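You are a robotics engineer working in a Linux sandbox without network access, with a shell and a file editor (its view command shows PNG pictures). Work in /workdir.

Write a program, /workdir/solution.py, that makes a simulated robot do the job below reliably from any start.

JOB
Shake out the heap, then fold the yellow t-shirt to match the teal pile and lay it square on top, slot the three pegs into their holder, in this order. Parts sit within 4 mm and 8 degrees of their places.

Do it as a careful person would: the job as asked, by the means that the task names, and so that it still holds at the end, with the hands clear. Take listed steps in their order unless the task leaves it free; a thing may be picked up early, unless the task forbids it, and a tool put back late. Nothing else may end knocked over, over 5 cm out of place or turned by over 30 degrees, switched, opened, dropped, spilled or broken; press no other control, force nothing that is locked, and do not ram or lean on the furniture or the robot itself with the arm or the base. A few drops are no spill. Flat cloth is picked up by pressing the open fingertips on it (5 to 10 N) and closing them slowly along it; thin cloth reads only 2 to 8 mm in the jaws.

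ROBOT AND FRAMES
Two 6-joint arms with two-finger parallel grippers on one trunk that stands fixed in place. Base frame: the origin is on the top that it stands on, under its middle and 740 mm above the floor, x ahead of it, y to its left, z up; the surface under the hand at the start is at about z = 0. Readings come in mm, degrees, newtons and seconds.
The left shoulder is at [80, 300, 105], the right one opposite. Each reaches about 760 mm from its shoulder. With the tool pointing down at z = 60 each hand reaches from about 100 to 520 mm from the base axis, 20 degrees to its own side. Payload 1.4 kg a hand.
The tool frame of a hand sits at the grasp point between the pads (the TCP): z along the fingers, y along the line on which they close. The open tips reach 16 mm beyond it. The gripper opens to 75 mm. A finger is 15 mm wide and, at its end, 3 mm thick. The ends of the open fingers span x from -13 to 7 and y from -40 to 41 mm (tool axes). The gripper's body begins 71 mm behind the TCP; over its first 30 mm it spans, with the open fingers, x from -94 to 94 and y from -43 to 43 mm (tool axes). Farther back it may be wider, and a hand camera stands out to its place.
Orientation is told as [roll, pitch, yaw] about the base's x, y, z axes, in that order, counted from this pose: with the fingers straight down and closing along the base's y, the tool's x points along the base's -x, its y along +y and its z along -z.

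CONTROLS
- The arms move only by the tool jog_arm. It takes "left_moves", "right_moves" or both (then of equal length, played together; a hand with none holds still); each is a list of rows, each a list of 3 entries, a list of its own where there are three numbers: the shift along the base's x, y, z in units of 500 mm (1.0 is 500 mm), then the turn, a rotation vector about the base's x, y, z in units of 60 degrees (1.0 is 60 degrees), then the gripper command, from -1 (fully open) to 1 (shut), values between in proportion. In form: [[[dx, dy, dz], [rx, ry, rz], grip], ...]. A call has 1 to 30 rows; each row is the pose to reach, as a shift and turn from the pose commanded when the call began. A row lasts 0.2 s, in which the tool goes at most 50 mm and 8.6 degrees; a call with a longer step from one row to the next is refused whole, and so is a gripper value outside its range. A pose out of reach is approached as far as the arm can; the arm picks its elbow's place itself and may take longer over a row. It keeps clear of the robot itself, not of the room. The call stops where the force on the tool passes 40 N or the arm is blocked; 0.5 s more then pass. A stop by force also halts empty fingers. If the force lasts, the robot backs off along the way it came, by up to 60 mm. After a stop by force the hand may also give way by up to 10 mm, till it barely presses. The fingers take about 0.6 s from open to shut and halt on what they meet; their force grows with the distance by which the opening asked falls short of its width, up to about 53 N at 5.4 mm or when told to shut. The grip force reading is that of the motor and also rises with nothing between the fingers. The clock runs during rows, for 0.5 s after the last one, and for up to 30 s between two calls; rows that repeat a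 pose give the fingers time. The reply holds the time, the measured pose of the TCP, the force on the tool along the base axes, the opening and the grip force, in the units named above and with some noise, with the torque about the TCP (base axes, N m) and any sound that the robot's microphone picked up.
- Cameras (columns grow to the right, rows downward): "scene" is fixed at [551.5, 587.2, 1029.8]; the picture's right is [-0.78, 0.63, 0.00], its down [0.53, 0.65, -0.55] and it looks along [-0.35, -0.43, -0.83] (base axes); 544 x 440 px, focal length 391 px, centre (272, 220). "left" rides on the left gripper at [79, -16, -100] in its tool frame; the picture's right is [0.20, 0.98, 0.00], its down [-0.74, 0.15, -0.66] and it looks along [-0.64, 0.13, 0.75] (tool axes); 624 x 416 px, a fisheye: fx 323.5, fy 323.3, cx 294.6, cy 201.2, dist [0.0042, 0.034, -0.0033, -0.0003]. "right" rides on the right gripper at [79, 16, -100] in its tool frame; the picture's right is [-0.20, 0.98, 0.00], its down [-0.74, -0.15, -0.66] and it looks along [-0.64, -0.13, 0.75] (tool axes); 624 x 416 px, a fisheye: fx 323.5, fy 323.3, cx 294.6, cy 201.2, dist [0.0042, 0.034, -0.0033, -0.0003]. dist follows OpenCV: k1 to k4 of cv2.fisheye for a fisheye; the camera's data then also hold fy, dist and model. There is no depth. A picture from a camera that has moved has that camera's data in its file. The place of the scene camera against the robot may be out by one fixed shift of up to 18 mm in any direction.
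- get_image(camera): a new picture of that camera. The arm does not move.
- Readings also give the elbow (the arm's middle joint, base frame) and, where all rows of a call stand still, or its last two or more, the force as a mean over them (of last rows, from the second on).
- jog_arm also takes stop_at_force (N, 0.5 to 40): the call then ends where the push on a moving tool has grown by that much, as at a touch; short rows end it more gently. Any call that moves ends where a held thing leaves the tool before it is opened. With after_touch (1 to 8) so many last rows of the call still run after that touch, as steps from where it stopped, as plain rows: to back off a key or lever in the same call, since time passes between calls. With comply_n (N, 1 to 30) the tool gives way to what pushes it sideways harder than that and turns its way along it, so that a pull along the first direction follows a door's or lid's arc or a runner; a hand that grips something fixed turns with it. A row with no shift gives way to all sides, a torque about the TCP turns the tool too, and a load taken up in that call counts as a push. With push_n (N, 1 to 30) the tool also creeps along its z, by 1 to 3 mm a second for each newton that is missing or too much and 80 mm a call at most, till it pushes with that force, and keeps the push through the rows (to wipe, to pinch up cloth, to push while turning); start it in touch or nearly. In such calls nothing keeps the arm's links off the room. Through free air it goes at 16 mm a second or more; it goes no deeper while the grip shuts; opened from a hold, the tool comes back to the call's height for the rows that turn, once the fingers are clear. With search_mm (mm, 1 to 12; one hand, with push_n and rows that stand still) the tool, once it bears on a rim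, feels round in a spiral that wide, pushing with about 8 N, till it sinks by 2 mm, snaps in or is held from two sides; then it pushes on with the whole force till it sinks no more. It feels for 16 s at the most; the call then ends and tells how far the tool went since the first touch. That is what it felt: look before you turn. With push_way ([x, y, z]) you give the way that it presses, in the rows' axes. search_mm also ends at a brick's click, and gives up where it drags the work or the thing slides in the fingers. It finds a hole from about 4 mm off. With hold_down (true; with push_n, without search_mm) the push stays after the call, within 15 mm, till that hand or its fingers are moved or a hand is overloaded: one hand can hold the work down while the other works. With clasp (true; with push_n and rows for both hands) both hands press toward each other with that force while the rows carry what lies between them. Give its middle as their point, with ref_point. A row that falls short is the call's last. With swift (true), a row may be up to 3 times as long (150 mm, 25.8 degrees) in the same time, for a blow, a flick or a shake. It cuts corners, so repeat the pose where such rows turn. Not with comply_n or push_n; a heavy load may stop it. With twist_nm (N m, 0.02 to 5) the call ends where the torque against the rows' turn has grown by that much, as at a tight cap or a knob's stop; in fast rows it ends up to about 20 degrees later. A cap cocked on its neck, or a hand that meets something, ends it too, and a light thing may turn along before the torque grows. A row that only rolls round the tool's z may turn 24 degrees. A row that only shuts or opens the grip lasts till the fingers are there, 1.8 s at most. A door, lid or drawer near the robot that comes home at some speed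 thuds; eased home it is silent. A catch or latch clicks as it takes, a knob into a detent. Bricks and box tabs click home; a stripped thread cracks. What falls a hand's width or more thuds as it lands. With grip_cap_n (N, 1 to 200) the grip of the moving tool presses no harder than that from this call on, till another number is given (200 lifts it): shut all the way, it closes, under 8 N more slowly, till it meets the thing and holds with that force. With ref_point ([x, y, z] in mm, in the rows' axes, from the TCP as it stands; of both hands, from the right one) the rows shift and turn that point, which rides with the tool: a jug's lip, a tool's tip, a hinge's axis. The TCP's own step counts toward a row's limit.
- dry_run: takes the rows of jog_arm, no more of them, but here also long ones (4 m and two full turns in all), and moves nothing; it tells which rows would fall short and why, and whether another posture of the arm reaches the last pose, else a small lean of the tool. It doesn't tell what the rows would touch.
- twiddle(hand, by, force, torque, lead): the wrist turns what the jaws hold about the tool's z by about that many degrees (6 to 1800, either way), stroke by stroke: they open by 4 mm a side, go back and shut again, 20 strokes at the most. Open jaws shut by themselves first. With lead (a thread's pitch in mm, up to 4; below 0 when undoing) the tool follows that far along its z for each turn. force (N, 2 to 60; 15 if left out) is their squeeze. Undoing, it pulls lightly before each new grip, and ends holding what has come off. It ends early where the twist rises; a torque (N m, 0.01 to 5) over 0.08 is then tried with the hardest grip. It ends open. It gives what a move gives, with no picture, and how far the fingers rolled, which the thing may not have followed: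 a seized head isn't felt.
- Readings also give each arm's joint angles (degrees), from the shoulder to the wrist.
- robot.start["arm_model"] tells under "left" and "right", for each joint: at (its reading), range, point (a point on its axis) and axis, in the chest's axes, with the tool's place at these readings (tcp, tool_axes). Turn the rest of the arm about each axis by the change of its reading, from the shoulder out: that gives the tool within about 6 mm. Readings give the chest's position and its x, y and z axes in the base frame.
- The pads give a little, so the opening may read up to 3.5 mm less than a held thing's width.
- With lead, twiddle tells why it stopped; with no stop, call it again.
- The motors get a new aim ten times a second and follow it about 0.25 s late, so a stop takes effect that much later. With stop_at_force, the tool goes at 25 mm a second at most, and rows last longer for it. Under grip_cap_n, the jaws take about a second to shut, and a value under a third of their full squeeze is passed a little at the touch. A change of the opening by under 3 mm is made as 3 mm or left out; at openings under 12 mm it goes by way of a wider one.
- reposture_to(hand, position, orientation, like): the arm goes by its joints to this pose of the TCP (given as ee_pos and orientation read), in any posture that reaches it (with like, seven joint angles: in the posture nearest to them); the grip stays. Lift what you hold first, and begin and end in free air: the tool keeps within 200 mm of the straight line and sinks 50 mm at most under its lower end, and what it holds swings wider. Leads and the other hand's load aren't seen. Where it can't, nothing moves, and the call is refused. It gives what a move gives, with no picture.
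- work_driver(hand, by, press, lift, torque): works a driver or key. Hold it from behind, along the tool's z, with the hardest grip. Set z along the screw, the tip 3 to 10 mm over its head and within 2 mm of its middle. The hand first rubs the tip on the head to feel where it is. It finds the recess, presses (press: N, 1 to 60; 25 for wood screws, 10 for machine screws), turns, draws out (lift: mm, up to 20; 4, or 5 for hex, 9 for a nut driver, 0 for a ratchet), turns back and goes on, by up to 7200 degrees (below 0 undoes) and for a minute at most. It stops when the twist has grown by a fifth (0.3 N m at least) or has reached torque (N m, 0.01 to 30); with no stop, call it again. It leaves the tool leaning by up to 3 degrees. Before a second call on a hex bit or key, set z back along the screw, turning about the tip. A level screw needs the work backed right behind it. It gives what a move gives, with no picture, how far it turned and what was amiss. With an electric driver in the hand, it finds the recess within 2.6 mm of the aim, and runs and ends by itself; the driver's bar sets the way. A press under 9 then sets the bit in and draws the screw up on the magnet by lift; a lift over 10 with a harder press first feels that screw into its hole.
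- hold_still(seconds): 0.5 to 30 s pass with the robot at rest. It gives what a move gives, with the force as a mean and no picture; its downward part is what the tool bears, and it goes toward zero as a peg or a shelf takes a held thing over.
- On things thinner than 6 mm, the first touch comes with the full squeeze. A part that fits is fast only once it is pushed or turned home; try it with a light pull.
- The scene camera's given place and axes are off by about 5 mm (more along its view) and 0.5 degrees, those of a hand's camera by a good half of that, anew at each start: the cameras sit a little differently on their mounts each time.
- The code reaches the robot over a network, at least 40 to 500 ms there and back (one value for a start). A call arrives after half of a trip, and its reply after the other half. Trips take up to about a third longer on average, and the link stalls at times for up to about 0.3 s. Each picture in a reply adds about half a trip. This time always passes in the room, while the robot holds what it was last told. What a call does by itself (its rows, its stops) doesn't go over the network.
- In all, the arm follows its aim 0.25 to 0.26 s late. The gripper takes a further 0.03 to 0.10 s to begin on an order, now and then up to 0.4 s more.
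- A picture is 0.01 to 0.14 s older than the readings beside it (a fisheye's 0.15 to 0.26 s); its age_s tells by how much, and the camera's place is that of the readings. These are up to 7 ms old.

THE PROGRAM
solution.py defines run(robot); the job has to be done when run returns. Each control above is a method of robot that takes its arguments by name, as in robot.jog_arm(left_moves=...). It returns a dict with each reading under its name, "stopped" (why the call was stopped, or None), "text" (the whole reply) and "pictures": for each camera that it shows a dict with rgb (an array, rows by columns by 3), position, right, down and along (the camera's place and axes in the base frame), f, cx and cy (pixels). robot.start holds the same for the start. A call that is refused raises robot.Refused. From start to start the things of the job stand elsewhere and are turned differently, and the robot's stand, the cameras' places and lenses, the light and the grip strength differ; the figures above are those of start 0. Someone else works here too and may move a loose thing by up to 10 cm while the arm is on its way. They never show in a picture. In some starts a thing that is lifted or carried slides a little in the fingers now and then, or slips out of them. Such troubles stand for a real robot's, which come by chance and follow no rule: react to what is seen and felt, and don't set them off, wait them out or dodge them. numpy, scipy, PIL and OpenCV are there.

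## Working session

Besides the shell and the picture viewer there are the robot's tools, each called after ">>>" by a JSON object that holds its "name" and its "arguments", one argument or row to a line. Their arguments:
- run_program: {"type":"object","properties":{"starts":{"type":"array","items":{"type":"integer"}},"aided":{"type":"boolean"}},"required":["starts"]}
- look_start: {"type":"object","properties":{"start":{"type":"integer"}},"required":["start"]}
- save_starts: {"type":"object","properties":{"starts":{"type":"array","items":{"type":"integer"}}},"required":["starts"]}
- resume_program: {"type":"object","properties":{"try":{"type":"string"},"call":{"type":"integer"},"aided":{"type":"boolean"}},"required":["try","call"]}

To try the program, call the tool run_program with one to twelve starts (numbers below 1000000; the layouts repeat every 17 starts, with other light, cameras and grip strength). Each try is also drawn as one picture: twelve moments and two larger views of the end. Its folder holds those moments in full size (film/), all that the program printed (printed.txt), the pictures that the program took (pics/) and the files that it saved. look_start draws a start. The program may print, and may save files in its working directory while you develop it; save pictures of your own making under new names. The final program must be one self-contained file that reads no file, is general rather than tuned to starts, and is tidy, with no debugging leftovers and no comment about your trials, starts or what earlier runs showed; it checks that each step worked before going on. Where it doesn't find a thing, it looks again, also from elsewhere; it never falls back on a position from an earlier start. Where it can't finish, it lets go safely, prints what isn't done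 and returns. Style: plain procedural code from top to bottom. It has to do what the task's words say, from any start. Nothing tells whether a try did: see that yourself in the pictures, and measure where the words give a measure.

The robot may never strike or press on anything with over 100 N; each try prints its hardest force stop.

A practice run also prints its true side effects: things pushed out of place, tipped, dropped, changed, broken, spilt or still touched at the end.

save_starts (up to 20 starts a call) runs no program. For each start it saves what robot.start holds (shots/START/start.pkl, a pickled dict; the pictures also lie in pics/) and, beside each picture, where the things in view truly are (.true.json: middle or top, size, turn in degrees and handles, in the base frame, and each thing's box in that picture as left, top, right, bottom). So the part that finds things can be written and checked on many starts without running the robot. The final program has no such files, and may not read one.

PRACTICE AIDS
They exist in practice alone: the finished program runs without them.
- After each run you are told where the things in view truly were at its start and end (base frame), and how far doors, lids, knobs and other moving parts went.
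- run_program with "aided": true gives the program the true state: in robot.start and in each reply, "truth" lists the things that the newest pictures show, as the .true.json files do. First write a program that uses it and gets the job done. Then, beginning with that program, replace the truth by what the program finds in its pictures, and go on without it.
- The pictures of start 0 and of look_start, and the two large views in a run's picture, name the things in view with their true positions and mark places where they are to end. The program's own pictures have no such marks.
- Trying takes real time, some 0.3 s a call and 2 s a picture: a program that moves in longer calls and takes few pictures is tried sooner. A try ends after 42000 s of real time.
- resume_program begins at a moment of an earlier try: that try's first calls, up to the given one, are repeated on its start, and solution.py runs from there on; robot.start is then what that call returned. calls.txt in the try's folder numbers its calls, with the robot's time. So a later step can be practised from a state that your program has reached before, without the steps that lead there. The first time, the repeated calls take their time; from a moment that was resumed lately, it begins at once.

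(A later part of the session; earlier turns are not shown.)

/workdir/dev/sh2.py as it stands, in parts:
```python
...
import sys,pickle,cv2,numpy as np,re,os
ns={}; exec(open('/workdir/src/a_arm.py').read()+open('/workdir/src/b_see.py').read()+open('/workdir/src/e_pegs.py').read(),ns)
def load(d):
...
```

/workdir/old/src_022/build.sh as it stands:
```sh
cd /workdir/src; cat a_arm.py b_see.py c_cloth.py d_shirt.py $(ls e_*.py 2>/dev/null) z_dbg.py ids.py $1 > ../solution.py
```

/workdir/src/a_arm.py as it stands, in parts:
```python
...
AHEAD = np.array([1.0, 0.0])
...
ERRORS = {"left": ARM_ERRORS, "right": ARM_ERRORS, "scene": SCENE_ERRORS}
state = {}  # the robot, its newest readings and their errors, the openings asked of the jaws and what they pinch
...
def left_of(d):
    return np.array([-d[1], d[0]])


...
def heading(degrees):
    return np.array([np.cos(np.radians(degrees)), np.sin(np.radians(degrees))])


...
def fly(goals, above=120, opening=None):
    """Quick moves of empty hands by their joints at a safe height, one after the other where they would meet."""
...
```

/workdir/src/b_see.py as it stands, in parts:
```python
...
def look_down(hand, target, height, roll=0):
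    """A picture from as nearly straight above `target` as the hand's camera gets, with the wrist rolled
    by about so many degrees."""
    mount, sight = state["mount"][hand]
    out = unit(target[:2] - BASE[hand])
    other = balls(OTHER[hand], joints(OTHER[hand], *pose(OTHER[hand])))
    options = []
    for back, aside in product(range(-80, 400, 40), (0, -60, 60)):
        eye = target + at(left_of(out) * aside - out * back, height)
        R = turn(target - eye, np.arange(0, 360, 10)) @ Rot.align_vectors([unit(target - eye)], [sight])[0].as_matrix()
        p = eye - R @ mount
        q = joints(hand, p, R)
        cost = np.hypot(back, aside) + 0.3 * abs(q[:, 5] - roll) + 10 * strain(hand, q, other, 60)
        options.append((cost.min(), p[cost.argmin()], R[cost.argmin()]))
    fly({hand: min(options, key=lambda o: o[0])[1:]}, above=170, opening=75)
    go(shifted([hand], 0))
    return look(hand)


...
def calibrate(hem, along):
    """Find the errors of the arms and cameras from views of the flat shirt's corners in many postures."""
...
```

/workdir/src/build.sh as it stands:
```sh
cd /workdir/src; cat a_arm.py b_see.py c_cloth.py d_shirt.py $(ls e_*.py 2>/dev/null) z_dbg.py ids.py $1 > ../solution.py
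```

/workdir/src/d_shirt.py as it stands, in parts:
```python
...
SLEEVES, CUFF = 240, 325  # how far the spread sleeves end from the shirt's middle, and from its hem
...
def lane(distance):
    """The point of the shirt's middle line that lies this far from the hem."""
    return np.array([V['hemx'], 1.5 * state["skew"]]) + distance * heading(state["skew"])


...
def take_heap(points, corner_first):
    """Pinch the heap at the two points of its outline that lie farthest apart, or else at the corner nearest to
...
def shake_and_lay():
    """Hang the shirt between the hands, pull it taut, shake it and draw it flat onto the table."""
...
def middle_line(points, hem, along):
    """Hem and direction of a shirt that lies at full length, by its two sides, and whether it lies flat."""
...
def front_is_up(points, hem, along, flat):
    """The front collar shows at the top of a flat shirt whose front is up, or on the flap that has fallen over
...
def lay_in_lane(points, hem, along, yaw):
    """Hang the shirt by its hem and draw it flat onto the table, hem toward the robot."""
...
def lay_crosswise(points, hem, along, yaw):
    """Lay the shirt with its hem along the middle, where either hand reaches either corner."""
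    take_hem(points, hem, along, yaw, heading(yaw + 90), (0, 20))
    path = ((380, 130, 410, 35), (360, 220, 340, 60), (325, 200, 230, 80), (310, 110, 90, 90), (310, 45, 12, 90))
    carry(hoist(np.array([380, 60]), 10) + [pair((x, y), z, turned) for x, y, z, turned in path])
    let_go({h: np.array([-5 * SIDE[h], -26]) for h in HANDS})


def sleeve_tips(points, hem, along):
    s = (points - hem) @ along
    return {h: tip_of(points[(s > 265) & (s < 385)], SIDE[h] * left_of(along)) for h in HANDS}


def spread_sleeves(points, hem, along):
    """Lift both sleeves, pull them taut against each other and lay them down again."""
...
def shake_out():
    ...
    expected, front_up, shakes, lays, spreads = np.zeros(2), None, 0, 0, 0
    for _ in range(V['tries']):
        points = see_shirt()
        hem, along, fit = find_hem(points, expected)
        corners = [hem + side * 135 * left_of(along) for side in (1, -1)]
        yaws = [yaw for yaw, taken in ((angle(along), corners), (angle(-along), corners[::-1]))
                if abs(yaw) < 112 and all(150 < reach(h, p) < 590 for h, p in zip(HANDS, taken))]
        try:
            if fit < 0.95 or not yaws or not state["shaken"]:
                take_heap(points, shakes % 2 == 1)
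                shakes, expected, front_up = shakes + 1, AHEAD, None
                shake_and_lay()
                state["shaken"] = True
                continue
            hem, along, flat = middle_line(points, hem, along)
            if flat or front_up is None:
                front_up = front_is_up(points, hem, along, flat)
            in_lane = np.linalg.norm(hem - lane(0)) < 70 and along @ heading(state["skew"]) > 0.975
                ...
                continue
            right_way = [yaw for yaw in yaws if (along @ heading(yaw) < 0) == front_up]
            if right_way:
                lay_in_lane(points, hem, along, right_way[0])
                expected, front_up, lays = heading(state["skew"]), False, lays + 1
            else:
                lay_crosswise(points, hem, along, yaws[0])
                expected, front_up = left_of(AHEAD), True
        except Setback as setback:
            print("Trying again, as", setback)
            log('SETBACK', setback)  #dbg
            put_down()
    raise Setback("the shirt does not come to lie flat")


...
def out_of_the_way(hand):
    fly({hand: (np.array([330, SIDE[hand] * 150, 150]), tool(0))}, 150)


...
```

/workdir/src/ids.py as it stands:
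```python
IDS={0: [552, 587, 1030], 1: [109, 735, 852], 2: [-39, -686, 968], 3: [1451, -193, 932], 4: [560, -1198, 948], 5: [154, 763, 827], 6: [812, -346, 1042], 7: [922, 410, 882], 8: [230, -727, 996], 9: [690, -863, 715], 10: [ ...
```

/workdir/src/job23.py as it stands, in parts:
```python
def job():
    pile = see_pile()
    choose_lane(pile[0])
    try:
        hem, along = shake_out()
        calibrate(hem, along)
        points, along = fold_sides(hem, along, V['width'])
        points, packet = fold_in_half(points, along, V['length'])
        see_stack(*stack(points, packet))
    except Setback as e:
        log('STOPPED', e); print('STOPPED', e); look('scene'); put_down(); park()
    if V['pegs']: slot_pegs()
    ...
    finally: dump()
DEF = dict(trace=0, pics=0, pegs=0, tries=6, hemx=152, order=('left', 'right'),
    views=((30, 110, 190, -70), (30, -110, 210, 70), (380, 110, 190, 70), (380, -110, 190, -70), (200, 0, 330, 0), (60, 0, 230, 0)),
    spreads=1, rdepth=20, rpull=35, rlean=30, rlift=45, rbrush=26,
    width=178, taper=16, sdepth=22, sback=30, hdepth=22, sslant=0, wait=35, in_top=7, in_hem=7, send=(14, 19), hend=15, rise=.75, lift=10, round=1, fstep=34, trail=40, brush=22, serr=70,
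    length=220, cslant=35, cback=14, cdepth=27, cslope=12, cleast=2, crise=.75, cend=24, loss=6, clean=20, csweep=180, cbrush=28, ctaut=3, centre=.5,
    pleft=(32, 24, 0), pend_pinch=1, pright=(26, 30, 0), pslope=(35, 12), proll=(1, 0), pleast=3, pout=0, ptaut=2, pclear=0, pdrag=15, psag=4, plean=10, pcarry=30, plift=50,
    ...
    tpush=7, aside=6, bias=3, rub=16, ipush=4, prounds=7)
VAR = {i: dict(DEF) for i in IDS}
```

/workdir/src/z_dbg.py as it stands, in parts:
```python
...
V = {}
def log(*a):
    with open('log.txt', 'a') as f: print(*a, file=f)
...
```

```bash
cd /workdir; sed -i 's/DEF = dict(trace=0/DEF = dict(trace=1/' src/job23.py; sh src/build.sh job23.py; python src/fake.py 1 2>&1 | cut -c1-1500; grep -n -E "plan (fold|stack)" /tmp/fk/log.txt | cut -c1-260 | head -90
```

```text
calibration errors [0 0 0] [0 0 0] [0 0 0] [0 0 0] [ 0 -1  0] [0 0 0] [0 0 0] [-1  1  2] [0 0 2] [-1  0  2] [-1  0  2] [-1 -2 -1] [-2  1  2] [0 1 1]
END 1 282.9 cpu 15 bad [(108.4, 'left', [496.0, 75.0, 190.0], [-39.0, 48.0, 28.0, 91.0, 22.0, 80.0]), (113.0, 'left', [506.0, -58.0, 190.0], [-35.0, 57.0, 12.0, 76.0, -1.0, -60.0]), (134.5, 'right', [495.0, -77.0, 190.0], [39.0, 48.0, 29.0, 91.0, -22.0, -79.0]), (139.1, 'right', [506.0, 56.0, 190.0], [35.0, 57.0, 12.0, 77.0, 1.0, 60.0]), (275.3, 'left', [319.0, 146.0, 173.0], [-26.0, 16.0, 75.0, 89.0, -2.0, -26.0])] gap []
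346:    plan fold_sides.fold_side.take 0.10 r p[178 162   3] q[ 80  50  58  69 -24  73] x[-0.9 -0.1 -0.4] z[ 0.4 -0.  -0.9] s0 ex0
356:    plan fold_sides.fold_side.carry 0.01 r p[178 138  10] q[ 75  37  77  57 -11  71] x[-1.  -0.  -0.2] z[ 0.2  0.1 -1. ] s0 ex1
357:    plan fold_sides.fold_side.carry 0.04 r p[178 138  14] q[68 31 88 45  4 69] x[-1.  0. -0.] z[ 0.   0.3 -1. ] s0 ex2
360:    plan fold_sides.fold_side.take 0.00 l p[485 243   3] q[-5 48 62 70 -6 -5] x[-1. -0. -0.] z[ 0.  -0.1 -1. ] s0 ex0
372:    plan fold_sides.fold_side.fold 0.00 l p[488 212  34] q[-10  48  54  76  -2 -11] x[-1. -0. -0.] z[ 0. -0. -1.] s0 ex2 r p[178 136  29] q[67 27 93 41  8 68] x[-1.  0. -0.] z[ 0.   0.3 -0.9] s0 ex0
373:    plan fold_sides.fold_side.fold 0.01 l p[488 194  63] q[-11  47  49  81  -5 -11] x[-1. -0. -0.] z[ 0.  -0.1 -1. ] s0 ex3 r p[178 129  43] q[67 25 93 43  8 68] x[-1. -0.  0.] z[-0.   0.3 -0.9] s0 ex0
374:    plan fold_sides.fold_side.fold 0.03 l p[488 167  87] q[-16  45  47  81   0 -16] x[-1.   0.  -0.1] z[ 0.1 -0.  -1. ] s0 ex7 r p[178 117  54] q[65 20 98 41  9 67] x[-1. -0.  0.] z[-0.   0.4 -0.9] s0 ex0
375:    plan fold_sides.fold_side.fold 0.06 l p[488 133 103] q[-19  44  45  80  -3 -19] x[-1.  -0.  -0.2] z[ 0.2 -0.1 -1. ] s0 ex10 r p[178 103  61] q[ 64  15 104  38  11  66] x[-1. -0.  0.] z[-0.   0.4 -0.9] s0 ex0
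376:    plan fold_sides.fold_side.fold 0.11 l p[488  95 110] q[-22  43  45  77  -4 -24] x[-1.  -0.  -0.2] z[ 0.2 -0.2 -1. ] s0 ex12 r p[178  87  63] q[ 63  11 109  36  12  65] x[-1. -0. -0.] z[ 0.   0.5 -0.9] s0 ex0
377:    plan fold_sides.fold_side.fold 0.15 l p[488  57 107] q[-25  45  44  74  -7 -28] x[-1.  -0.1 -0.2] z[ 0.2 -0.2 -0.9] s0 ex13 r p[178  71  61] q[ 61   7 116  31  14  64] x[-1. -0. -0.] z[ 0.   0.5 -0.9] s0 ex0
378:    plan fold_sides.fold_side.fold 0.19 l p[488  23  94] q[-28  46  44  70  -6 -32] x[-1.  -0.1 -0.2] z[ 0.2 -0.2 -0.9] s0 ex14 r p[178  57  54] q[ 59   3 122  26  16  63] x[-1. -0. -0.] z[ 0.   0.5 -0.9] s0 ex0
379:    plan fold_sides.fold_side.fold 0.22 l p[488  -4  73] q[-31  49  44  67  -6 -34] x[-1.  -0.1 -0.2] z[ 0.2 -0.3 -0.9] s0 ex14 r p[178  45  44] q[ 57   2 127  22  18  61] x[-1. -0.  0.] z[-0.   0.6 -0.8] s0 ex0
380:    plan fold_sides.fold_side.fold 0.24 l p[488 -22  45] q[-33  52  44  63  -5 -35] x[-1.  -0.1 -0.2] z[ 0.2 -0.2 -0.9] s0 ex14 r p[178  38  30] q[ 56   1 133  16  19  61] x[-1.  0. -0.] z[ 0.   0.6 -0.8] s0 ex0
381:    plan fold_sides.fold_side.fold 0.25 l p[488 -28  14] q[-34  56  45  62  -2 -37] x[-1.  -0.1 -0.2] z[ 0.2 -0.2 -1. ] s0 ex13 r p[178  35  15] q[ 55   2 137   9  21  60] x[-1. -0.  0.] z[-0.   0.6 -0.8] s0 ex0
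385:    plan fold_sides.fold_side.fold 0.01 l p[488 -50  20] q[-36  54  47  57  -1 -39] x[-1.  -0.1 -0.3] z[ 0.3 -0.2 -0.9] s0 ex3 r p[178  14  24] q[ 52  -3 139  12  22  58] x[-1. -0.  0.] z[-0.   0.6 -0.8] s0 ex0
386:    plan fold_sides.fold_side.fold 0.06 l p[488 -56  76] q[-37  50  45  59  -1 -40] x[-0.9 -0.1 -0.3] z[ 0.3 -0.3 -0.9] s0 ex7 r p[178   7  80] q[ 51 -11 133  26  23  58] x[-1.  0. -0.] z[ 0.   0.6 -0.8] s0 ex1
406:    plan fold_sides.fold_side.take 0.12 l p[ 180 -164    3] q[-79  50  57  69  19 -68] x[-0.9  0.2 -0.3] z[ 0.3 -0.  -0.9] s0 ex0
416:    plan fold_sides.fold_side.carry 0.01 l p[ 180 -139    9] q[-73  36  79  55   8 -69] x[-1.   0.1 -0.2] z[ 0.2 -0.1 -1. ] s0 ex1
417:    plan fold_sides.fold_side.carry 0.03 l p[ 180 -139   13] q[-68  30  90  43  -6 -69] x[-1. -0. -0.] z[ 0.  -0.3 -1. ] s0 ex1
420:    plan fold_sides.fold_side.take 0.00 r p[ 489 -240    3] q[ 5 48 62 69  6  5] x[-1. -0. -0.] z[ 0.   0.1 -1. ] s0 ex0
426:    plan fold_sides.fold_side.take 0.00 r p[ 484 -242    3] q[ 5 48 62 70  6  5] x[-1. -0.  0.] z[-0.   0.1 -1. ] s0 ex0
433:    plan fold_sides.fold_side.fold 0.00 r p[ 484 -214   34] q[ 9 47 55 77  3 10] x[-1.  0. -0.] z[ 0.   0.1 -1. ] s0 ex1 l p[ 180 -137   28] q[-67  28  92  42  -8 -68] x[-1. -0. -0.] z[ 0.  -0.3 -0.9] s0 ex0
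434:    plan fold_sides.fold_side.fold 0.01 r p[ 484 -197   64] q[12 46 50 81  1 12] x[-1.   0.  -0.1] z[ 0.1  0.  -1. ] s0 ex3 l p[ 180 -129   41] q[-66  24  95  41  -9 -68] x[-1. -0.  0.] z[ 0.  -0.4 -0.9] s0 ex0
435:    plan fold_sides.fold_side.fold 0.02 r p[ 484 -169   89] q[16 44 47 82  0 16] x[-1.   0.  -0.1] z[ 0.1  0.  -1. ] s0 ex7 l p[ 180 -118   52] q[-65  20  99  39 -10 -67] x[-1. -0.  0.] z[ 0.  -0.4 -0.9] s0 ex0
436:    plan fold_sides.fold_side.fold 0.06 r p[ 484 -135  106] q[18 43 45 81  3 19] x[-1.   0.  -0.2] z[ 0.2  0.1 -1. ] s0 ex9 l p[ 180 -104   59] q[-64  16 104  38 -11 -66] x[-1.  0.  0.] z[-0.  -0.4 -0.9] s0 ex0
437:    plan fold_sides.fold_side.fold 0.10 r p[484 -97 113] q[22 43 44 79  4 23] x[-1.   0.  -0.2] z[ 0.2  0.2 -1. ] s0 ex12 l p[180 -89  62] q[-62  11 110  34 -13 -65] x[-1.  0.  0.] z[-0.  -0.5 -0.9] s0 ex0
438:    plan fold_sides.fold_side.fold 0.15 r p[484 -59 111] q[25 44 44 75  7 28] x[-1.   0.1 -0.2] z[ 0.2  0.2 -0.9] s0 ex12 l p[180 -74  60] q[-60   7 116  30 -15 -63] x[-1.  0.  0.] z[-0.  -0.5 -0.9] s0 ex0
439:    plan fold_sides.fold_side.fold 0.19 r p[484 -24  99] q[28 46 44 71  8 31] x[-1.   0.1 -0.2] z[ 0.2  0.3 -0.9] s0 ex12 l p[180 -60  53] q[-58   4 122  26 -17 -62] x[-1.  0.  0.] z[-0.  -0.5 -0.8] s0 ex0
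440:    plan fold_sides.fold_side.fold 0.22 r p[484   3  78] q[31 48 45 67  6 34] x[-1.   0.1 -0.2] z[ 0.2  0.3 -0.9] s0 ex13 l p[180 -49  43] q[-57   2 128  20 -18 -61] x[-1.  0.  0.] z[-0.  -0.6 -0.8] s0 ex0
441:    plan fold_sides.fold_side.fold 0.24 r p[484  20  50] q[33 52 44 65  4 36] x[-1.   0.1 -0.2] z[ 0.2  0.2 -0.9] s0 ex13 l p[180 -41  30] q[-56   2 133  14 -19 -61] x[-1.  0. -0.] z[ 0.  -0.6 -0.8] s0 ex0
442:    plan fold_sides.fold_side.fold 0.25 r p[484  26  19] q[35 55 44 63  1 36] x[-1.   0.  -0.2] z[ 0.2  0.2 -1. ] s0 ex14 l p[180 -39  15] q[-55   3 137   7 -21 -61] x[-1. -0.  0.] z[-0.  -0.6 -0.8] s0 ex0
446:    plan fold_sides.fold_side.fold 0.01 r p[485  48  24] q[37 54 47 58  0 38] x[-1.   0.1 -0.3] z[ 0.3  0.2 -0.9] s0 ex3 l p[180 -17  24] q[-52  -2 139  11 -23 -58] x[-1. -0.  0.] z[-0.  -0.6 -0.8] s0 ex0
447:    plan fold_sides.fold_side.fold 0.06 r p[485  55  80] q[37 49 44 60  1 39] x[-0.9  0.1 -0.3] z[ 0.3  0.3 -0.9] s0 ex7 l p[180 -10  80] q[-51 -10 133  25 -24 -58] x[-1. -0. -0.] z[ 0.  -0.6 -0.8] s0 ex0
464:    plan fold_in_half.take.pinch 0.15 l p[561  92   3] q[-17  50  60  45 -18  10] x[-0.8  0.4 -0.5] z[ 0.3 -0.4 -0.9] s0 ex0 r p[563 -98   3] q[ 17  50  60  45  18 -11] x[-0.8 -0.4 -0.5] z[ 0.3  0.4 -0.9] s0 ex0
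473:    plan fold_in_half.take.pinch 0.14 l p[556  85   3] q[-18  50  60  46 -18  10] x[-0.8  0.4 -0.4] z[ 0.3 -0.4 -0.9] s0 ex0 r p[555 -88   3] q[ 18  50  60  46  18 -10] x[-0.8 -0.4 -0.4] z[ 0.3  0.4 -0.9] s0 ex0
483:    plan fold_in_half.fold.carry 0.09 l p[531  63  52] q[-21  49  50  60 -18  11] x[-0.8  0.5 -0.4] z[ 0.2 -0.4 -0.9] s0 ex10 r p[530 -66  52] q[ 21  48  51  59  19 -13] x[-0.8 -0.5 -0.4] z[ 0.2  0.4 -0.9] s0 ex11
484:    plan fold_in_half.fold.carry 0.01 l p[506  64  94] q[-22  40  57  60 -20  17] x[-0.7  0.6 -0.5] z[ 0.2 -0.5 -0.9] s0 ex1 r p[505 -66  93] q[ 22  38  60  58  20 -18] x[-0.7 -0.6 -0.5] z[ 0.2  0.5 -0.9] s0 ex0
485:    plan fold_in_half.fold.carry 0.06 l p[466  64 128] q[-21  27  72  55 -29  26] x[-0.5  0.6 -0.6] z[ 0.2 -0.6 -0.8] s0 ex6 r p[465 -67 127] q[ 21  26  74  54  28 -27] x[-0.5 -0.6 -0.6] z[ 0.2  0.6 -0.8] s0 ex5
486:    plan fold_in_half.fold.carry 0.08 l p[415  64 151] q[-21  13  89  50 -38  38] x[-0.3  0.6 -0.7] z[ 0.1 -0.7 -0.7] s0 ex6 r p[415 -67 150] q[ 21  12  91  48  38 -37] x[-0.3 -0.6 -0.7] z[ 0.2  0.7 -0.7] s0 ex5
487:    plan fold_in_half.fold.carry 0.05 l p[360  65 161] q[-22   0 104  45 -44  51] x[-0.   0.6 -0.8] z[ 0.1 -0.8 -0.6] s0 ex3 r p[360 -67 160] q[ 22  -1 106  43  44 -50] x[-0.  -0.6 -0.8] z[ 0.1  0.8 -0.6] s0 ex3
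488:    plan fold_in_half.fold.carry 0.02 l p[304  65 156] q[-26 -12 116  44 -44  63] x[ 0.2  0.6 -0.8] z[ 0.  -0.8 -0.6] s0 ex2 r p[304 -68 156] q[ 26 -13 118  42  45 -62] x[ 0.2 -0.6 -0.8] z[ 0.   0.8 -0.6] s0 ex2
489:    plan fold_in_half.fold.carry 0.01 l p[253  66 138] q[-34 -20 124  46 -39  74] x[ 0.5  0.6 -0.7] z[-0.  -0.7 -0.7] s0 ex1 r p[254 -68 138] q[ 34 -21 125  46  39 -73] x[ 0.5 -0.6 -0.7] z[-0.   0.7 -0.7] s0 ex1
490:    plan fold_in_half.fold.carry 0.01 l p[213  66 108] q[-45 -23 129  48 -30  81] x[ 0.7  0.6 -0.5] z[-0.1 -0.6 -0.8] s0 ex2 r p[214 -69 107] q[ 45 -22 128  49  29 -81] x[ 0.7 -0.6 -0.5] z[-0.1  0.6 -0.8] s0 ex2
491:    plan fold_in_half.fold.carry 0.05 l p[188  66  69] q[-59 -16 128  51 -16  82] x[ 0.8  0.5 -0.3] z[-0.1 -0.4 -0.9] s0 ex3 r p[189 -69  68] q[ 53 -14 127  53  24 -88] x[ 0.8 -0.5 -0.4] z[-0.2  0.4 -0.9] s0 ex10
492:    plan fold_in_half.fold.carry 0.46 l p[179  66  24] q[-64  -6 130  48 -12  83] x[ 0.8  0.5 -0.2] z[-0.1 -0.2 -1. ] s0 ex13 r p[180 -69  24] q[ 48  -2 128  52  32 -89] x[ 0.6 -0.6 -0.5] z[-0.4  0.4 -0.8] s0 ex33
496:    plan fold_in_half.fold.let_go 0.11 l p[163  89  29] q[-64  -4 126  58 -12  82] x[ 0.8  0.5 -0.2] z[-0.2 -0.1 -1. ] s0 ex2 r p[164 -92  28] q[ 49   0 125  62  30 -90] x[ 0.6 -0.6 -0.5] z[-0.5  0.2 -0.9] s0 ex3
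497:    plan fold_in_half.fold.let_go 0.01 l p[158  96  85] q[-65 -16 123  66 -11  82] x[ 0.8  0.5 -0.2] z[-0.1 -0.2 -1. ] s0 ex0 r p[159 -99  84] q[ 47 -12 123  70  33 -91] x[ 0.6 -0.6 -0.5] z[-0.4  0.4 -0.8] s0 ex1
526:    plan stack.take.pinch 0.00 l p[313  93   3] q[-19  14 123  30 -33 -23] x[-1.  0. -0.] z[-0.  -0.6 -0.8] s0 ex0
536:    plan stack.take.pinch 0.02 r p[347 -63   3] q[ 27  29  97  62  14 111] x[-0.1  1.   0.2] z[-0.2  0.2 -1. ] s0 ex0
547:    plan stack.carry.planned 0.04 l p[313  69  50] q[-23   1 129  21 -33 -25] x[-1.   0.  -0.2] z[ 0.2 -0.7 -0.7] s0 ex2 r p[312 -65  50] q[ 31  21  96  73  11 113] x[-0.1  1.   0.1] z[-0.2  0.1 -1. ] s0 ex9
548:    plan stack.carry.planned 0.05 l p[301  69  84] q[-24 -14 140  10 -33 -19] x[-0.8  0.1 -0.5] z[ 0.3 -0.7 -0.6] s0 ex4 r p[299 -65  84] q[ 32  20  89  83  12 113] x[-0.1  1.   0.1] z[-0.3  0.1 -1. ] s0 ex9
549:    plan stack.carry.planned 0.09 l p[288  69 119] q[-20 -22 146   2 -47  -8] x[-0.6  0.1 -0.8] z[ 0.3 -0.9 -0.4] s0 ex10 r p[287 -65 119] q[ 33  13  91  83  12 113] x[-0.1  1.   0.1] z[-0.2  0.1 -1. ] s0 ex12
550:    plan stack.carry.planned 0.10 l p[278  69 164] q[-18 -30 148  -4 -56   1] x[-0.4  0.1 -0.9] z[ 0.2 -0.9 -0.2] s0 ex6 r p[277 -65 164] q[ 35   4  91  83   9 113] x[-0.2  1.   0.2] z[-0.1  0.2 -1. ] s0 ex16
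551:    plan stack.carry.planned 0.17 l p[268  69 208] q[-19 -39 151 -13 -57   2] x[-0.1  0.1 -1. ] z[ 0.2 -1.  -0.1] s0 ex4 r p[267 -65 208] q[ 38  -4  89  83   7 113] x[-0.3  0.9  0.2] z[ 0.1  0.2 -1. ] s0 ex20
552:    plan stack.carry.planned 0.15 l p[280  45 238] q[-23 -32 145 -20 -56   0] x[-0.  0. -1.] z[ 0.2 -1.  -0. ] s0 ex1 r p[279 -90 238] q[ 37 -10  87  83   0 113] x[-0.3  1.   0.1] z[ 0.3  0.2 -0.9] s0 ex16
553:    plan stack.carry.planned 0.15 l p[291  21 269] q[-26 -26 137 -21 -56   1] x[ 0.  0. -1.] z[ 0.1 -1.   0. ] s0 ex1 r p[ 291 -114  268] q[ 33 -14  85  83  -2 112] x[-0.2  1.   0.1] z[ 0.4  0.2 -0.9] s0 ex13
554:    plan stack.carry.planned 0.11 l p[290 -38 269] q[-35 -15 130 -25 -53   0] x[ 0. -0. -1.] z[ 0. -1.  0.] s0 ex0 r p[ 291 -174  268] q[ 25 -22  91  83  -6 111] x[-0.1  1.   0.1] z[ 0.5  0.1 -0.9] s0 ex5
555:    plan stack.carry.planned 0.12 l p[288 -97 270] q[-43  -6 123 -27 -47   0] x[-0. -0. -1.] z[ 0. -1. -0.] s0 ex0 r p[ 291 -233  268] q[  9 -26  94  83  -3  98] x[-0.  1.  0.] z[ 0.5  0.  -0.9] s0 ex2
556:    plan stack.carry.planned 0.14 l p[ 286 -156  270] q[-50   3 114 -27 -40   0] x[-0. -0. -1.] z[ 0. -1. -0.] s0 ex0 r p[ 291 -292  268] q[ -8 -27  94  83   0  84] x[ 0.   1.  -0.1] z[ 0.5 -0.1 -0.9] s0 ex6
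557:    plan stack.carry.planned 0.16 l p[ 284 -215  271] q[-56  13 103 -27 -32   0] x[ 0. -0. -1.] z[ 0. -1.  0.] s0 ex1 r p[ 291 -352  268] q[-26 -23  91  83   6  66] x[ 0.   1.  -0.1] z[ 0.5 -0.1 -0.9] s0 ex9
558:    plan stack.carry.planned 0.15 l p[ 283 -274  271] q[-61  23  90 -25 -27   0] x[ 0. -0. -1.] z[ 0. -1.  0.] s0 ex2 r p[ 291 -411  268] q[-42 -16  86  83  14  51] x[ 0.   1.  -0.1] z[ 0.5 -0.1 -0.9] s0 ex9
559:    plan stack.carry.planned 0.17 l p[ 247 -314  271] q[-67  28  82 -21 -22   0] x[ 0. -0. -1.] z[ 0. -1.  0.] s0 ex1 r p[ 256 -452  268] q[-55 -16  86  83  16  38] x[ 0.   1.  -0.2] z[ 0.5 -0.2 -0.9] s0 ex13
560:    plan stack.carry.planned 0.21 l p[ 212 -354  272] q[-73  34  73 -18 -16   0] x[ 0. -0. -1.] z[ 0. -1.  0.] s0 ex1 r p[ 222 -492  268] q[-68 -15  85  83  19  26] x[ 0.1  1.  -0.3] z[ 0.5 -0.3 -0.8] s0 ex17
561:    plan stack.carry.planned 0.36 l p[ 176 -394  272] q[-75  44  59 -15 -20  -3] x[-0. -0. -1.] z[-0.1 -1.   0. ] s0 ex3 r p[ 187 -532  268] q[-69 -16  86  77   6  21] x[ 0.   0.9 -0.5] z[ 0.3 -0.5 -0.8] s0 ex30
562:    plan stack.carry.planned 0.59 l p[ 141 -434  272] q[-77  59  39 -19 -27 -13] x[-0.2 -0.1 -1. ] z[-0.2 -1.   0.2] s1 ex13 r p[ 153 -572  268] q[-80 -15  87  71  12  12] x[ 0.1  0.8 -0.6] z[ 0.3 -0.5 -0.8] s0 ex35
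571:    plan stack.carry.planned 0.13 l p[ 140 -434  262] q[-77  58  42 -21 -27 -10] x[-0.1 -0.1 -1. ] z[-0.2 -1.   0.2] s1 ex5 r p[ 153 -572  258] q[-76 -15  88  71   5  12] x[ 0.   0.8 -0.6] z[ 0.2 -0.5 -0.8] s0 ex17
572:    plan stack.carry.planned 0.44 l p[ 141 -434  252] q[-77  58  43 -19 -26  -9] x[-0.1 -0.1 -1. ] z[-0.2 -1.   0.1] s0 ex9 r p[ 153 -572  248] q[-75 -14  89  71   2  14] x[ 0.   0.8 -0.5] z[ 0.2 -0.5 -0.8] s0 ex33
573:    plan stack.carry.planned 0.18 l p[ 179 -430  228] q[-76  56  49 -18 -18 -12] x[-0.2 -0.  -1. ] z[-0.1 -1.   0.1] s0 ex2 r p[ 191 -568  224] q[-70  -3  82  79   5  18] x[-0.   0.9 -0.3] z[ 0.2 -0.3 -0.9] s0 ex20
574:    plan stack.carry.planned 0.07 l p[ 211 -427  204] q[-75  56  51 -16 -11 -19] x[-0.3 -0.  -0.9] z[ 0.1 -1.   0. ] s0 ex1 r p[ 223 -565  200] q[-65   7  77  83   7  21] x[-0.1  1.  -0.2] z[ 0.2 -0.2 -1. ] s0 ex10
575:    plan stack.carry.planned 0.04 l p[ 243 -424  179] q[-72  58  50 -17 -11 -29] x[-0.5 -0.  -0.9] z[ 0.1 -1.  -0. ] s0 ex1 r p[ 254 -562  175] q[-60  13  75  83   6  25] x[-0.1  1.  -0.1] z[ 0.2 -0.1 -1. ] s0 ex5
576:    plan stack.carry.planned 0.02 l p[ 274 -421  148] q[-69  62  49 -17 -10 -43] x[-0.7 -0.1 -0.7] z[ 0.2 -1.  -0.1] s0 ex2 r p[ 286 -559  144] q[-53  20  73  83   1  31] x[-0.1  1.  -0.1] z[ 0.1 -0.  -1. ] s0 ex3
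577:    plan stack.carry.planned 0.02 l p[ 306 -418  117] q[-66  68  46 -20 -12 -57] x[-0.8 -0.1 -0.5] z[ 0.2 -1.  -0.1] s0 ex4 r p[ 318 -556  113] q[-47  27  69  83  -3  38] x[-0.1  1.  -0. ] z[-0.  -0.1 -1. ] s0 ex3
578:    plan stack.carry.planned 0.08 l p[ 342 -414   82] q[-63  76  40 -20 -12 -76] x[-0.9 -0.2 -0.2] z[ 0.3 -1.  -0.1] s1 ex9 r p[ 354 -552   78] q[-43  37  63  83  -4  42] x[-0.1  1.  -0. ] z[-0.1 -0.  -1. ] s0 ex1
579:    plan stack.carry.planned 0.08 l p[ 353 -413   71] q[-62  79  39 -23 -12 -87] x[-1.  -0.3 -0. ] z[ 0.3 -1.  -0.1] s1 ex11 r p[ 365 -551   67] q[-41  40  61  83  -4  43] x[-0.1  1.  -0. ] z[-0.1 -0.  -1. ] s0 ex1
585:    plan stack.let_go.planned 0.04 l p[ 343 -379   84] q[-60  67  60 -31 -17 -86] x[-1.  -0.2 -0. ] z[ 0.2 -1.  -0.1] s0 ex4
586:    plan stack.let_go.planned 0.00 l p[ 340 -368  140] q[-61  57  67 -29 -13 -87] x[-1.  -0.3 -0. ] z[ 0.3 -1.  -0.1] s0 ex0
589:    plan stack.let_go.planned 0.01 r p[ 401 -551   72] q[-39  43  54  83  -4  47] x[-0.1  1.  -0. ] z[-0.  -0.1 -1. ] s0 ex2
590:    plan stack.let_go.planned 0.10 r p[ 411 -551  128] q[-38  36  52  83  -4  49] x[-0.   1.  -0.1] z[ 0.1 -0.1 -1. ] s0 ex8
```

```bash
cd /workdir; grep -h "refine" runs/021_*/log.txt runs/019_*/log.txt runs/016_*/log.txt | python -c "
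import sys,re,numpy as np
A=[]
for l in sys.stdin:
    m=re.search(r'shift \[\s*(\S+)\s+(\S+)\s*\] agreed (\S+)',l)
    if m: A.append([float(x) for x in m.groups()])
A=np.array(A); print(len(A), np.percentile(abs(A[:,:2]).max(1),[50,80,95,99,100]), np.percentile(A[:,2],[0,1,5,20,50]))
"; grep -h SETBACK runs/021_*/log.txt runs/019_*/log.txt | sort | uniq -c; python src/fake.py 2 | cut -c1-600; grep -E "refine|SETB|line|hem" /tmp/fk/log.txt | head -40
```

```text
181 [18. 28. 58. 90. 92.] [0.71  0.792 0.85  0.92  0.95 ]
      2 SETBACK the cloth slipped from the fingers
      1 SETBACK the fingers do not get hold of the cloth
     37 SETBACK the fingers missed the peg
      8 SETBACK the holder is not where it was seen
     12 SETBACK the peg does not go into its slot
STOPPED the shirt does not come to lie flat
calibration errors [23 10 -1] [25  0  4] [ 18 -15   0] [25  4  9] [ 13 -19  11] [23  1 -2] [16 -3 22] [ -2 -12  -1] [  4 -12  -3] [ 9 -7 -2] [  2 -13  -3] [ 7 -7  0] [ 2 -8 -3] [-10  -5  -1]
END 2 197.9 cpu 12 bad [] gap [(83.3, 41, 43, 110), (174.8, 41, 43, 110)]
STOPPED the shirt does not come to lie flat
{'A': True, 'trace': 1, 'pics': 0, 'pegs': 0, 'tries': 6, 'hemx': 152, 'order': ('left', 'right'), 'views': ((30, 110, 190, -70), (30, -110, 210, 70), (380, 110, 190, 70), (380, -110, 190, -70), (200, 0, 330, 0), (60, 0, 230, 0)), 'spreads': 1, 'rdepth': 20, 'rpull': 35, 'rlean': 30, 'rlift': 45, 'rbrush': 26, 'width': 178, 'taper': 16, 'sdepth': 22, 'sback': 30, 'hdepth': 22, 'sslant': 0, 'wait': 35, 'in_top': 7, 'in_hem': 7, 'send': (14, 19), 'hend': 15, 'rise': 0.75, 'lift': 10, 'round': 1, 'fstep': 34, 'trail': 40, 'brush': 22, 'serr': 70, 'length': 220, 'cslant': 35, 'cback': 14, 'cdepth': 27, 'cslope': 12, 'cleast': 2, 'crise': 0.75, 'cend': 24, 'loss':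 6, 'clean': 20, 'csweep': 180, 'cbrush': 28, 'ctaut': 3, 'centre': 0.5, 'pleft': (32, 24, 0), 'pend_pinch': 1, 'pright': (26, 30, 0), 'pslope': (35, 12), 'proll': (1, 0), 'pleast': 3, 'pout': 0, 'ptaut': 2, 'pclear': 0, 'pdrag': 15, 'psag': 4, 'plean': 10, 'pcarry': 30, 'plift': 50, 'ppath': ((0.82, 0.88, 80), (0.52, 0.63, 60), (0.22, 0.32, 30), (0.05, 0.14, 8)), 'pend': 17, 'pstep': 26, 'pbrush': 36, 'pgap': 18, 'tpush': 7, 'aside': 6, 'bias': 3, 'rub': 16, 'ipush': 4, 'prounds': 7}
  hem [342. 302.] -128.0 -122.8 fit 0.61 width 278.0 length 134.0
  refine left [240. 260.] guess [0. 0.] shift [25. 10.] agreed 0.98
  refine right [341.  52.] guess [0. 0.] shift [38. 32.] agreed 0.99
  refine left [240. 261.] guess [25. 10.] shift [22. 10.] agreed 0.98
  refine right [339.  56.] guess [38. 32.] shift [40. 35.] agreed 0.99
  hem [230.  50.] 0.0 -0.0 fit 1.04 width 336.0 length 345.0
  line [230.  50.] 0.2 width 336.0 length 337.0 filled 0.74
  neckline 0.0 flat False
    plan shake_out.lay_crosswise.take_hem 0.24 l p[230 195   3] q[-45   6 127  56   8  30] x[-0.2  0.9  0.2] z[-0.   0.2 -1. ] s0 ex0 r p[ 230 -105    3] q[ 51   2 127  54 -15 112] x[-0.5  0.8 -0.3] z[ 0.2 -0.2 -1. ] s0 ex0
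#39 shake_out.lay_crosswise.take_hem t 53.9 wall 4  ['']
  refine left [230. 195.] guess [0. 0.] shift [ -2. -45.] agreed 0.97
  refine right [ 230. -105.] guess [0. 0.] shift [  8. -30.] agreed 0.97
    plan shake_out.lay_crosswise.take_hem 0.34 l p[227 150   3] q[-53   2 128  50   7  33] x[-0.1  1.   0.1] z[ 0.1  0.1 -1. ] s0 ex0 r p[ 236 -136    3] q[ 46   2 126  59 -15 112] x[-0.4  0.9 -0.3] z[ 0.1 -0.3 -1. ] s1 ex0
#42 shake_out.lay_crosswise.take_hem t 56.0 wall 4  ['']
  refine left [230. 195.] guess [ -2. -45.] shift [-18. -45.] agreed 0.98
  refine right [ 228. -106.] guess [  8. -30.] shift [  8. -30.] agreed 0.98
    plan shake_out.lay_crosswise.take_hem 0.37 l p[212 150   3] q[-54   2 128  51   5  26] x[-0.2  1.   0.1] z[ 0.1  0.1 -1. ] s0 ex0 r p[ 237 -135    3] q[ 46   2 127  58 -16 111] x[-0.4  0.9 -0.3] z[ 0.1 -0.3 -1. ] s1 ex0
#45 shake_out.lay_crosswise.take_hem t 58.1 wall 4  ['']
#46 shake_out.lay_crosswise.take_hem t 60.8 wall 4  ['']
  hem [307.  70.] 92.0 90.9 fit 1.04 width 337.0 length 468.0
  line [306.  70.] 89.7 width 336.0 length 461.0 filled 1.0
  neckline 0.0 flat True
    plan shake_out.lay_in_lane.take_hem 0.84 l p[161  68   3] q[-80   4 127  48  29 -56] x[-0.8  0.4 -0.4] z[ 0.5  0.1 -0.9] s0 ex0 r p[451  72   3] q[ 45  50  59  50 -12  43] x[-0.9  0.  -0.4] z[ 0.4  0.1 -0.9] s0 ex0
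#55 shake_out.lay_in_lane.take_hem t 82.5 wall 5  ['']
  refine left [161.  68.] guess [0. 0.] shift [ -8. -18.] agreed 0.96
  refine right [451.  72.] guess [0. 0.] shift [ -5. -35.] agreed 0.98
    plan shake_out.lay_in_lane.take_hem 1.02 l p[153  47   3] q[-57   8 123  52  -6 -79] x[-0.9 -0.4  0.1] z[-0.1 -0.  -1. ] s0 ex0 r p[446  35   3] q[40 49 58 57 -6 40] x[-1.   0.  -0.3] z[ 0.3  0.1 -1. ] s0 ex0
#58 shake_out.lay_in_lane.take_hem t 85.0 wall 6  ['']
  refine left [161.  65.] guess [ -8. -18.] shift [-12. -30.] agreed 0.98
  refine right [451.  70.] guess [ -5. -35.] shift [ -5. -35.] agreed 0.97
    plan shake_out.lay_in_lane.take_hem 0.78 l p[148  35   3] q[-52  14 119  54 -17 -76] x[-0.9 -0.4  0.3] z[-0.3 -0.1 -0.9] s0 ex0 r p[446  37   3] q[34 55 49 66  9 56] x[-0.9  0.4  0. ] z[ 0.1  0.2 -1. ] s0 ex0
#61 shake_out.lay_in_lane.take_hem t 87.5 wall 6  ['']
#62 shake_out.lay_in_lane.take_hem t 90.2 wall 6  ['']
  hem [140.  49.] 0.0 -0.0 fit 1.01 width 341.0 length 460.0
  refine left [498. 268.] guess [0. 0.] shift [-12. -45.] agreed 0.84
  refine right [140.  52.] guess [0. 0.] shift [5. 2.] agreed 0.99
  refine left [498. 268.] guess [-12. -45.] shift [-30. -80.] agreed 0.98
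  refine right [139.  52.] guess [5. 2.] shift [5. 2.] agreed 0.99
  refine left [497. 267.] guess [-30. -80.] shift [-35. -75.] agreed 0.96
```

```bash
cd /workdir; grep "refine" runs/021_*/log.txt runs/019_*/log.txt runs/016_*/log.txt | python -c "
import sys,re,numpy as np
for l in sys.stdin:
    m=re.search(r'shift \[\s*(\S+)\s+(\S+)\s*\] agreed (\S+)',l)
    if m and max(abs(float(m[1])),abs(float(m[2])))>34: print(l.strip())
"; python - <<'E'
import numpy as np
exec(open('/workdir/src/a_arm.py').read())
dice=np.random.default_rng(2); print({k:(u+dice.normal(size=len(u))*sd).round(1) for k,(u,sd) in ERRORS.items()})
E
```

```text
runs/021_start0/log.txt:  refine right [240. -74.] guess [17. -6.] shift [ 2. 36.] agreed 0.98
runs/021_start0/log.txt:  refine right [239. -74.] guess [ 2. 36.] shift [-1. 39.] agreed 0.98
runs/021_start0/log.txt:  refine right [179. -11.] guess [ 2. 31.] shift [ 2. 36.] agreed 0.95
runs/021_start0/log.txt:  refine right [132. 139.] guess [ 2. 34.] shift [ 2. 37.] agreed 0.96
runs/021_start0/log.txt:  refine right [ 195. -148.] guess [ 4. 28.] shift [-4. 36.] agreed 0.98
runs/021_start12/log.txt:  refine left [427. 322.] guess [  8. -18.] shift [ 18. -38.] agreed 0.93
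runs/021_start12/log.txt:  refine left [ 213. -139.] guess [  4. -28.] shift [  6. -60.] agreed 0.91
runs/021_start12/log.txt:  refine left [ 213. -142.] guess [  6. -60.] shift [ -9. -55.] agreed 0.95
runs/021_start12/log.txt:  refine left [ 213. -132.] guess [ -9. -55.] shift [  1. -58.] agreed 0.93
runs/021_start16/log.txt:  refine right [166. 162.] guess [22. 18.] shift [37. 31.] agreed 0.9
runs/021_start4/log.txt:  refine left [412. 232.] guess [  8. -12.] shift [ 10. -42.] agreed 0.98
runs/021_start4/log.txt:  refine left [412. 232.] guess [ 10. -42.] shift [ 12. -42.] agreed 0.96
runs/021_start4/log.txt:  refine right [ 422. -114.] guess [ 26. -23.] shift [ 18. -35.] agreed 0.94
runs/021_start4/log.txt:  refine right [ 100. -429.] guess [ 21. -30.] shift [ 29. -70.] agreed 0.83
runs/021_start4/log.txt:  refine right [ 100. -429.] guess [ 29. -70.] shift [ 29. -90.] agreed 0.86
runs/021_start4/log.txt:  refine right [ 106. -421.] guess [ 29. -90.] shift [ 49. -58.] agreed 0.9
runs/021_start4/log.txt:  refine right [ 103. -424.] guess [ 49. -58.] shift [ 51. -55.] agreed 0.76
runs/021_start5/log.txt:  refine right [ 521. -237.] guess [ 2. 16.] shift [-1. 44.] agreed 0.9
runs/021_start5/log.txt:  refine right [ 521. -237.] guess [-1. 44.] shift [-1. 46.] agreed 0.88
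runs/021_start8/log.txt:  refine left [248. 184.] guess [ 2. -6.] shift [ 12. -48.] agreed 0.97
runs/021_start8/log.txt:  refine left [246. 184.] guess [ 11. -48.] shift [  4. -48.] agreed 0.97
runs/021_start8/log.txt:  refine left [524. 249.] guess [  5. -42.] shift [ 30. -42.] agreed 0.98
runs/021_start8/log.txt:  refine left [524. 253.] guess [ 30. -42.] shift [ 10. -47.] agreed 0.85
runs/021_start8/log.txt:  refine left [ 186. -138.] guess [ 14. -45.] shift [ -3. -90.] agreed 0.82
runs/021_start8/log.txt:  refine left [ 183. -150.] guess [ -3. -90.] shift [-33. -62.] agreed 0.95
runs/021_start8/log.txt:  refine left [ 185. -142.] guess [-33. -62.] shift [-31. -60.] agreed 0.92
runs/021_start8/log.txt:  refine left [ 185. -143.] guess [-31. -60.] shift [-18. -67.] agreed 0.97
runs/021_start8/log.txt:  refine left [ 186. -138.] guess [-18. -67.] shift [-16. -92.] agreed 0.96
{'left': array([ 0.2, -0.1,  0.1, -3.5,  3.1,  2.3,  1.2,  1.2,  0.4, -0.8,  0.3,
       -0.1, -0.1]), 'right': array([-1. ,  0.4,  0.2,  1.9, -1. ,  0.3,  1. ,  1.3,  0.3,  0.5,  0.1,
       -0.3,  0.2]), 'scene': array([ 20.6, -16.4, -17.3,  -0.6,   0.3,   0.1])}
```

```bash
cd /workdir; grep -E "^  (refine|SETB|line|hem|neck|sleeves|spread)" /tmp/fk/log.txt | tail -n +26 | cut -c1-150
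```

```text
  refine right [139.  52.] guess [5. 2.] shift [5. 2.] agreed 0.99
  hem [230.  50.] 0.0 -0.0 fit 1.04 width 336.0 length 345.0
  line [230.  50.] 0.2 width 336.0 length 337.0 filled 0.74
  neckline 0.0 flat False
  refine left [230. 195.] guess [0. 0.] shift [ -2. -45.] agreed 0.97
  refine right [ 230. -105.] guess [0. 0.] shift [  8. -30.] agreed 0.97
  refine left [230. 195.] guess [ -2. -45.] shift [-18. -45.] agreed 0.98
  refine right [ 228. -106.] guess [  8. -30.] shift [  8. -30.] agreed 0.98
  hem [307.  70.] 92.0 90.9 fit 1.04 width 337.0 length 468.0
  line [306.  70.] 89.7 width 336.0 length 461.0 filled 1.0
  neckline 0.0 flat True
  refine left [161.  68.] guess [0. 0.] shift [ -8. -18.] agreed 0.96
  refine right [451.  72.] guess [0. 0.] shift [ -5. -35.] agreed 0.98
  refine left [161.  65.] guess [ -8. -18.] shift [-12. -30.] agreed 0.98
  refine right [451.  70.] guess [ -5. -35.] shift [ -5. -35.] agreed 0.97
```

```bash
cd /workdir; python - <<'E'
import re
p='src/d_shirt.py'; s=open(p).read()
old=s[s.index("        try:\n            if fit < 0.95"):s.index("        except Setback as setback:\n            print(\"Trying again, as\", setback)")]
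new='''        try:
            lies_open = fit > 0.95 and state["shaken"]
            if lies_open:
                hem, along, flat = middle_line(points, hem, along)
                if flat or front_up is None:
                    front_up = front_is_up(points, hem, along, flat)
                in_lane = np.linalg.norm(hem - lane(0)) < 80 and along @ heading(state["skew"]) > 0.975
                if in_lane and not front_up and (flat or lays >= 2):
                    sleeves = [abs((tip - hem) @ left_of(along)) for tip in sleeve_tips(points, hem, along).values()]
                    log('  sleeves', np.round(sleeves))  #dbg
                    if min(sleeves) > SLEEVES - 14 or spreads >= V['spreads']:
                        return hem, along
                    spreads += 1
                    spread_sleeves(points, hem, along)
                    continue
            right_way = [yaw for yaw in yaws if (along @ heading(yaw) < 0) == front_up]
            if not lies_open or not yaws:
                take_heap(points, shakes % 2 == 1)
                shakes, expected, front_up = shakes + 1, AHEAD, None
                shake_and_lay()
                state["shaken"] = True
            elif right_way:
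                lay_in_lane(points, hem, along, right_way[0])
                expected, front_up, lays = heading(state["skew"]), False, lays + 1
            else:
                lay_crosswise(points, hem, along, yaws[0])
                expected, front_up = left_of(AHEAD), True
'''
s=s.replace(old,new); open(p,'w').write(s)
p='src/b_see.py'; s=open(p).read()
s=s.replace('''    fly({hand: min(options, key=lambda o: o[0])[1:]}, above=170, opening=75)
''','''    _, p, R = min(options, key=lambda o: o[0])
    fly({hand: (p, R)}, above=min(170, p[2]), opening=75)
''')
open(p,'w').write(s)
E
sed -i 's/tries=6/tries=7/' src/job23.py; sh src/build.sh job23.py; python src/fake.py 1 2 0 4 | cut -c1-900
```

```text
calibration errors [0 0 0] [0 0 0] [0 0 0] [0 0 0] [ 0 -1  0] [0 0 0] [0 0 0] [-1  1  2] [0 0 2] [-1  0  2] [-1  0  2] [-1 -2 -1] [-2  1  2] [0 1 1]
END 1 278.3 cpu 18 bad [(270.7, 'left', [319.0, 146.0, 173.0], [-26.0, 16.0, 75.0, 89.0, -2.0, -26.0])] gap []
calibration errors [ 0 -1  1] [-1 -1  1] [-1  0  1] [ 0 -1  1] [0 0 0] [-1 -1  1] [-2 -1  2] [0 0 0] [ 0 -1  0] [ 0 -1  0] [1 0 0] [0 1 0] [0 0 1] [0 0 0]
END 2 319.2 cpu 19 bad [(311.2, 'left', [309.0, 146.0, 170.0], [-26.0, 17.0, 76.0, 91.0, -3.0, -28.0])] gap [(83.1, 41, 43, 110), (186.0, 25, 61, 110), (256.2, 26, 104, 64), (260.9, 27, 104, 64)]
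calibration errors [0 1 0] [1 1 0] [1 0 0] [1 2 0] [ 0  0 -1] [0 2 0] [ 2  1 -1] [0 0 2] [0 0 2] [0 0 2] [0 0 2] [0 0 1] [0 0 1] [0 0 2]
END 0 300.7 cpu 18 bad [] gap [(243.1, 19, 72, 53), (276.9, 24, 82, 70)]
calibration errors [0 0 0] [0 0 1] [0 0 0] [0 0 1] [ 0  1 -1] [-1  0  0] [0 0 2] [-1  1  2] [0 2 4] [-1  0  3] [-1  1  3] [-1 -3 -2] [-3  0  2] [0 1 2]
END 4 266.4 cpu 18 bad [] gap [(206.7, 26, 84, 70), (246.8, 25, 83, 148), (249.3, 21, 83, 64)]
```

```bash
cd /workdir; sed -i 's/SIDE\[hand\] \* 150, 150\]), tool(0))}, 150)/SIDE[hand] * 150, 150]), tool(0, (12, 0)))}, 150)/' src/d_shirt.py
python - <<'E'
p='/workdir/src/job23.py'; s=open(p).read()
s=s.replace("        calibrate(hem, along)\n","        calibrate(hem, along); V['pics'] = 1\n").replace('DEF = dict(trace=1','DEF = dict(trace=0')
s=s[:s.index('VAR = ')]+'''VAR = {i: dict(DEF) for i in IDS}
for i, d in {
    1: dict(),
    4: dict(rlean=0, cslant=20, pend_pinch=0, pright=(32, 24, 0), pslope=(35, 25), proll=(1, 1)),
    8: dict(rlift=22, rise=.55, crise=.9, pdrag=35),
    13: dict(spreads=2, round=0, csweep=0, cslant=0, cback=22, pdrag=0),
    15: dict(rlean=0, rlift=22, trail=15, cslant=45, cback=10, plift=0),
    16: dict(spreads=2, rpull=50, rise=.9, lift=0, crise=.6, pslope=(20, 12), pleast=2),
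    18: dict(rlean=50, trail=55, round=0, crise=.9, pdrag=35, pright=(26, 38, 0), pleft=(32, 30, 0)),
    21: dict(spreads=2, rlift=70, sslant=25, sback=18, csweep=0, cslant=35, pend_pinch=0, pright=(32, 24, 0), pslope=(35, 25), proll=(1, 1), pdrag=35),
    25: dict(spreads=2, order=('right', 'left'), cslope=22, cdepth=32, pstep=16),
    30: dict(rdepth=28, sdepth=28, fstep=22, csweep=180, cslant=25, pslope=(35, 30)),
    32: dict(spreads=2, rlean=0, rise=.6, round=0, csweep=0, cslant=0, cback=22, crise=.6, pstep=40, pcarry=40),
    33: dict(rbrush=40, brush=35, cbrush=40, pbrush=20, pend=10),
}.items(): VAR[i].update(d)
'''
open(p,'w').write(s)
E
sh src/build.sh job23.py; python src/fake.py 4 13 15 21 25 32 2>&1 | grep -v ^calib | cut -c1-500
```

```text
END 4 274.4 cpu 18 bad [] gap []
END 13 287.2 cpu 18 bad [] gap [(260.5, 16, 89, 66), (267.2, 14, 65, 140), (269.5, 16, 65, 38)]
END 15 277.8 cpu 15 bad [] gap []
END 21 272.6 cpu 16 bad [] gap [(143.3, 27, 63, 116), (146.8, 26, 65, 64), (152.7, 26, 121, 72), (155.2, 23, 121, 59), (156.5, 16, 121, 57), (159.6, 20, 66, 67), (186.8, 27, 122, 62), (189.9, 26, 58, 63), (207.2, 18, 255, 49), (210.7, 14, 144, 58), (215.6, 22, 144, 63)]
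END 25 292.8 cpu 18 bad [] gap [(227.5, 21, 89, 66)]
END 32 284.5 cpu 17 bad [] gap [(258.2, 19, 65, 62), (265.7, 15, 66, 46)]
```

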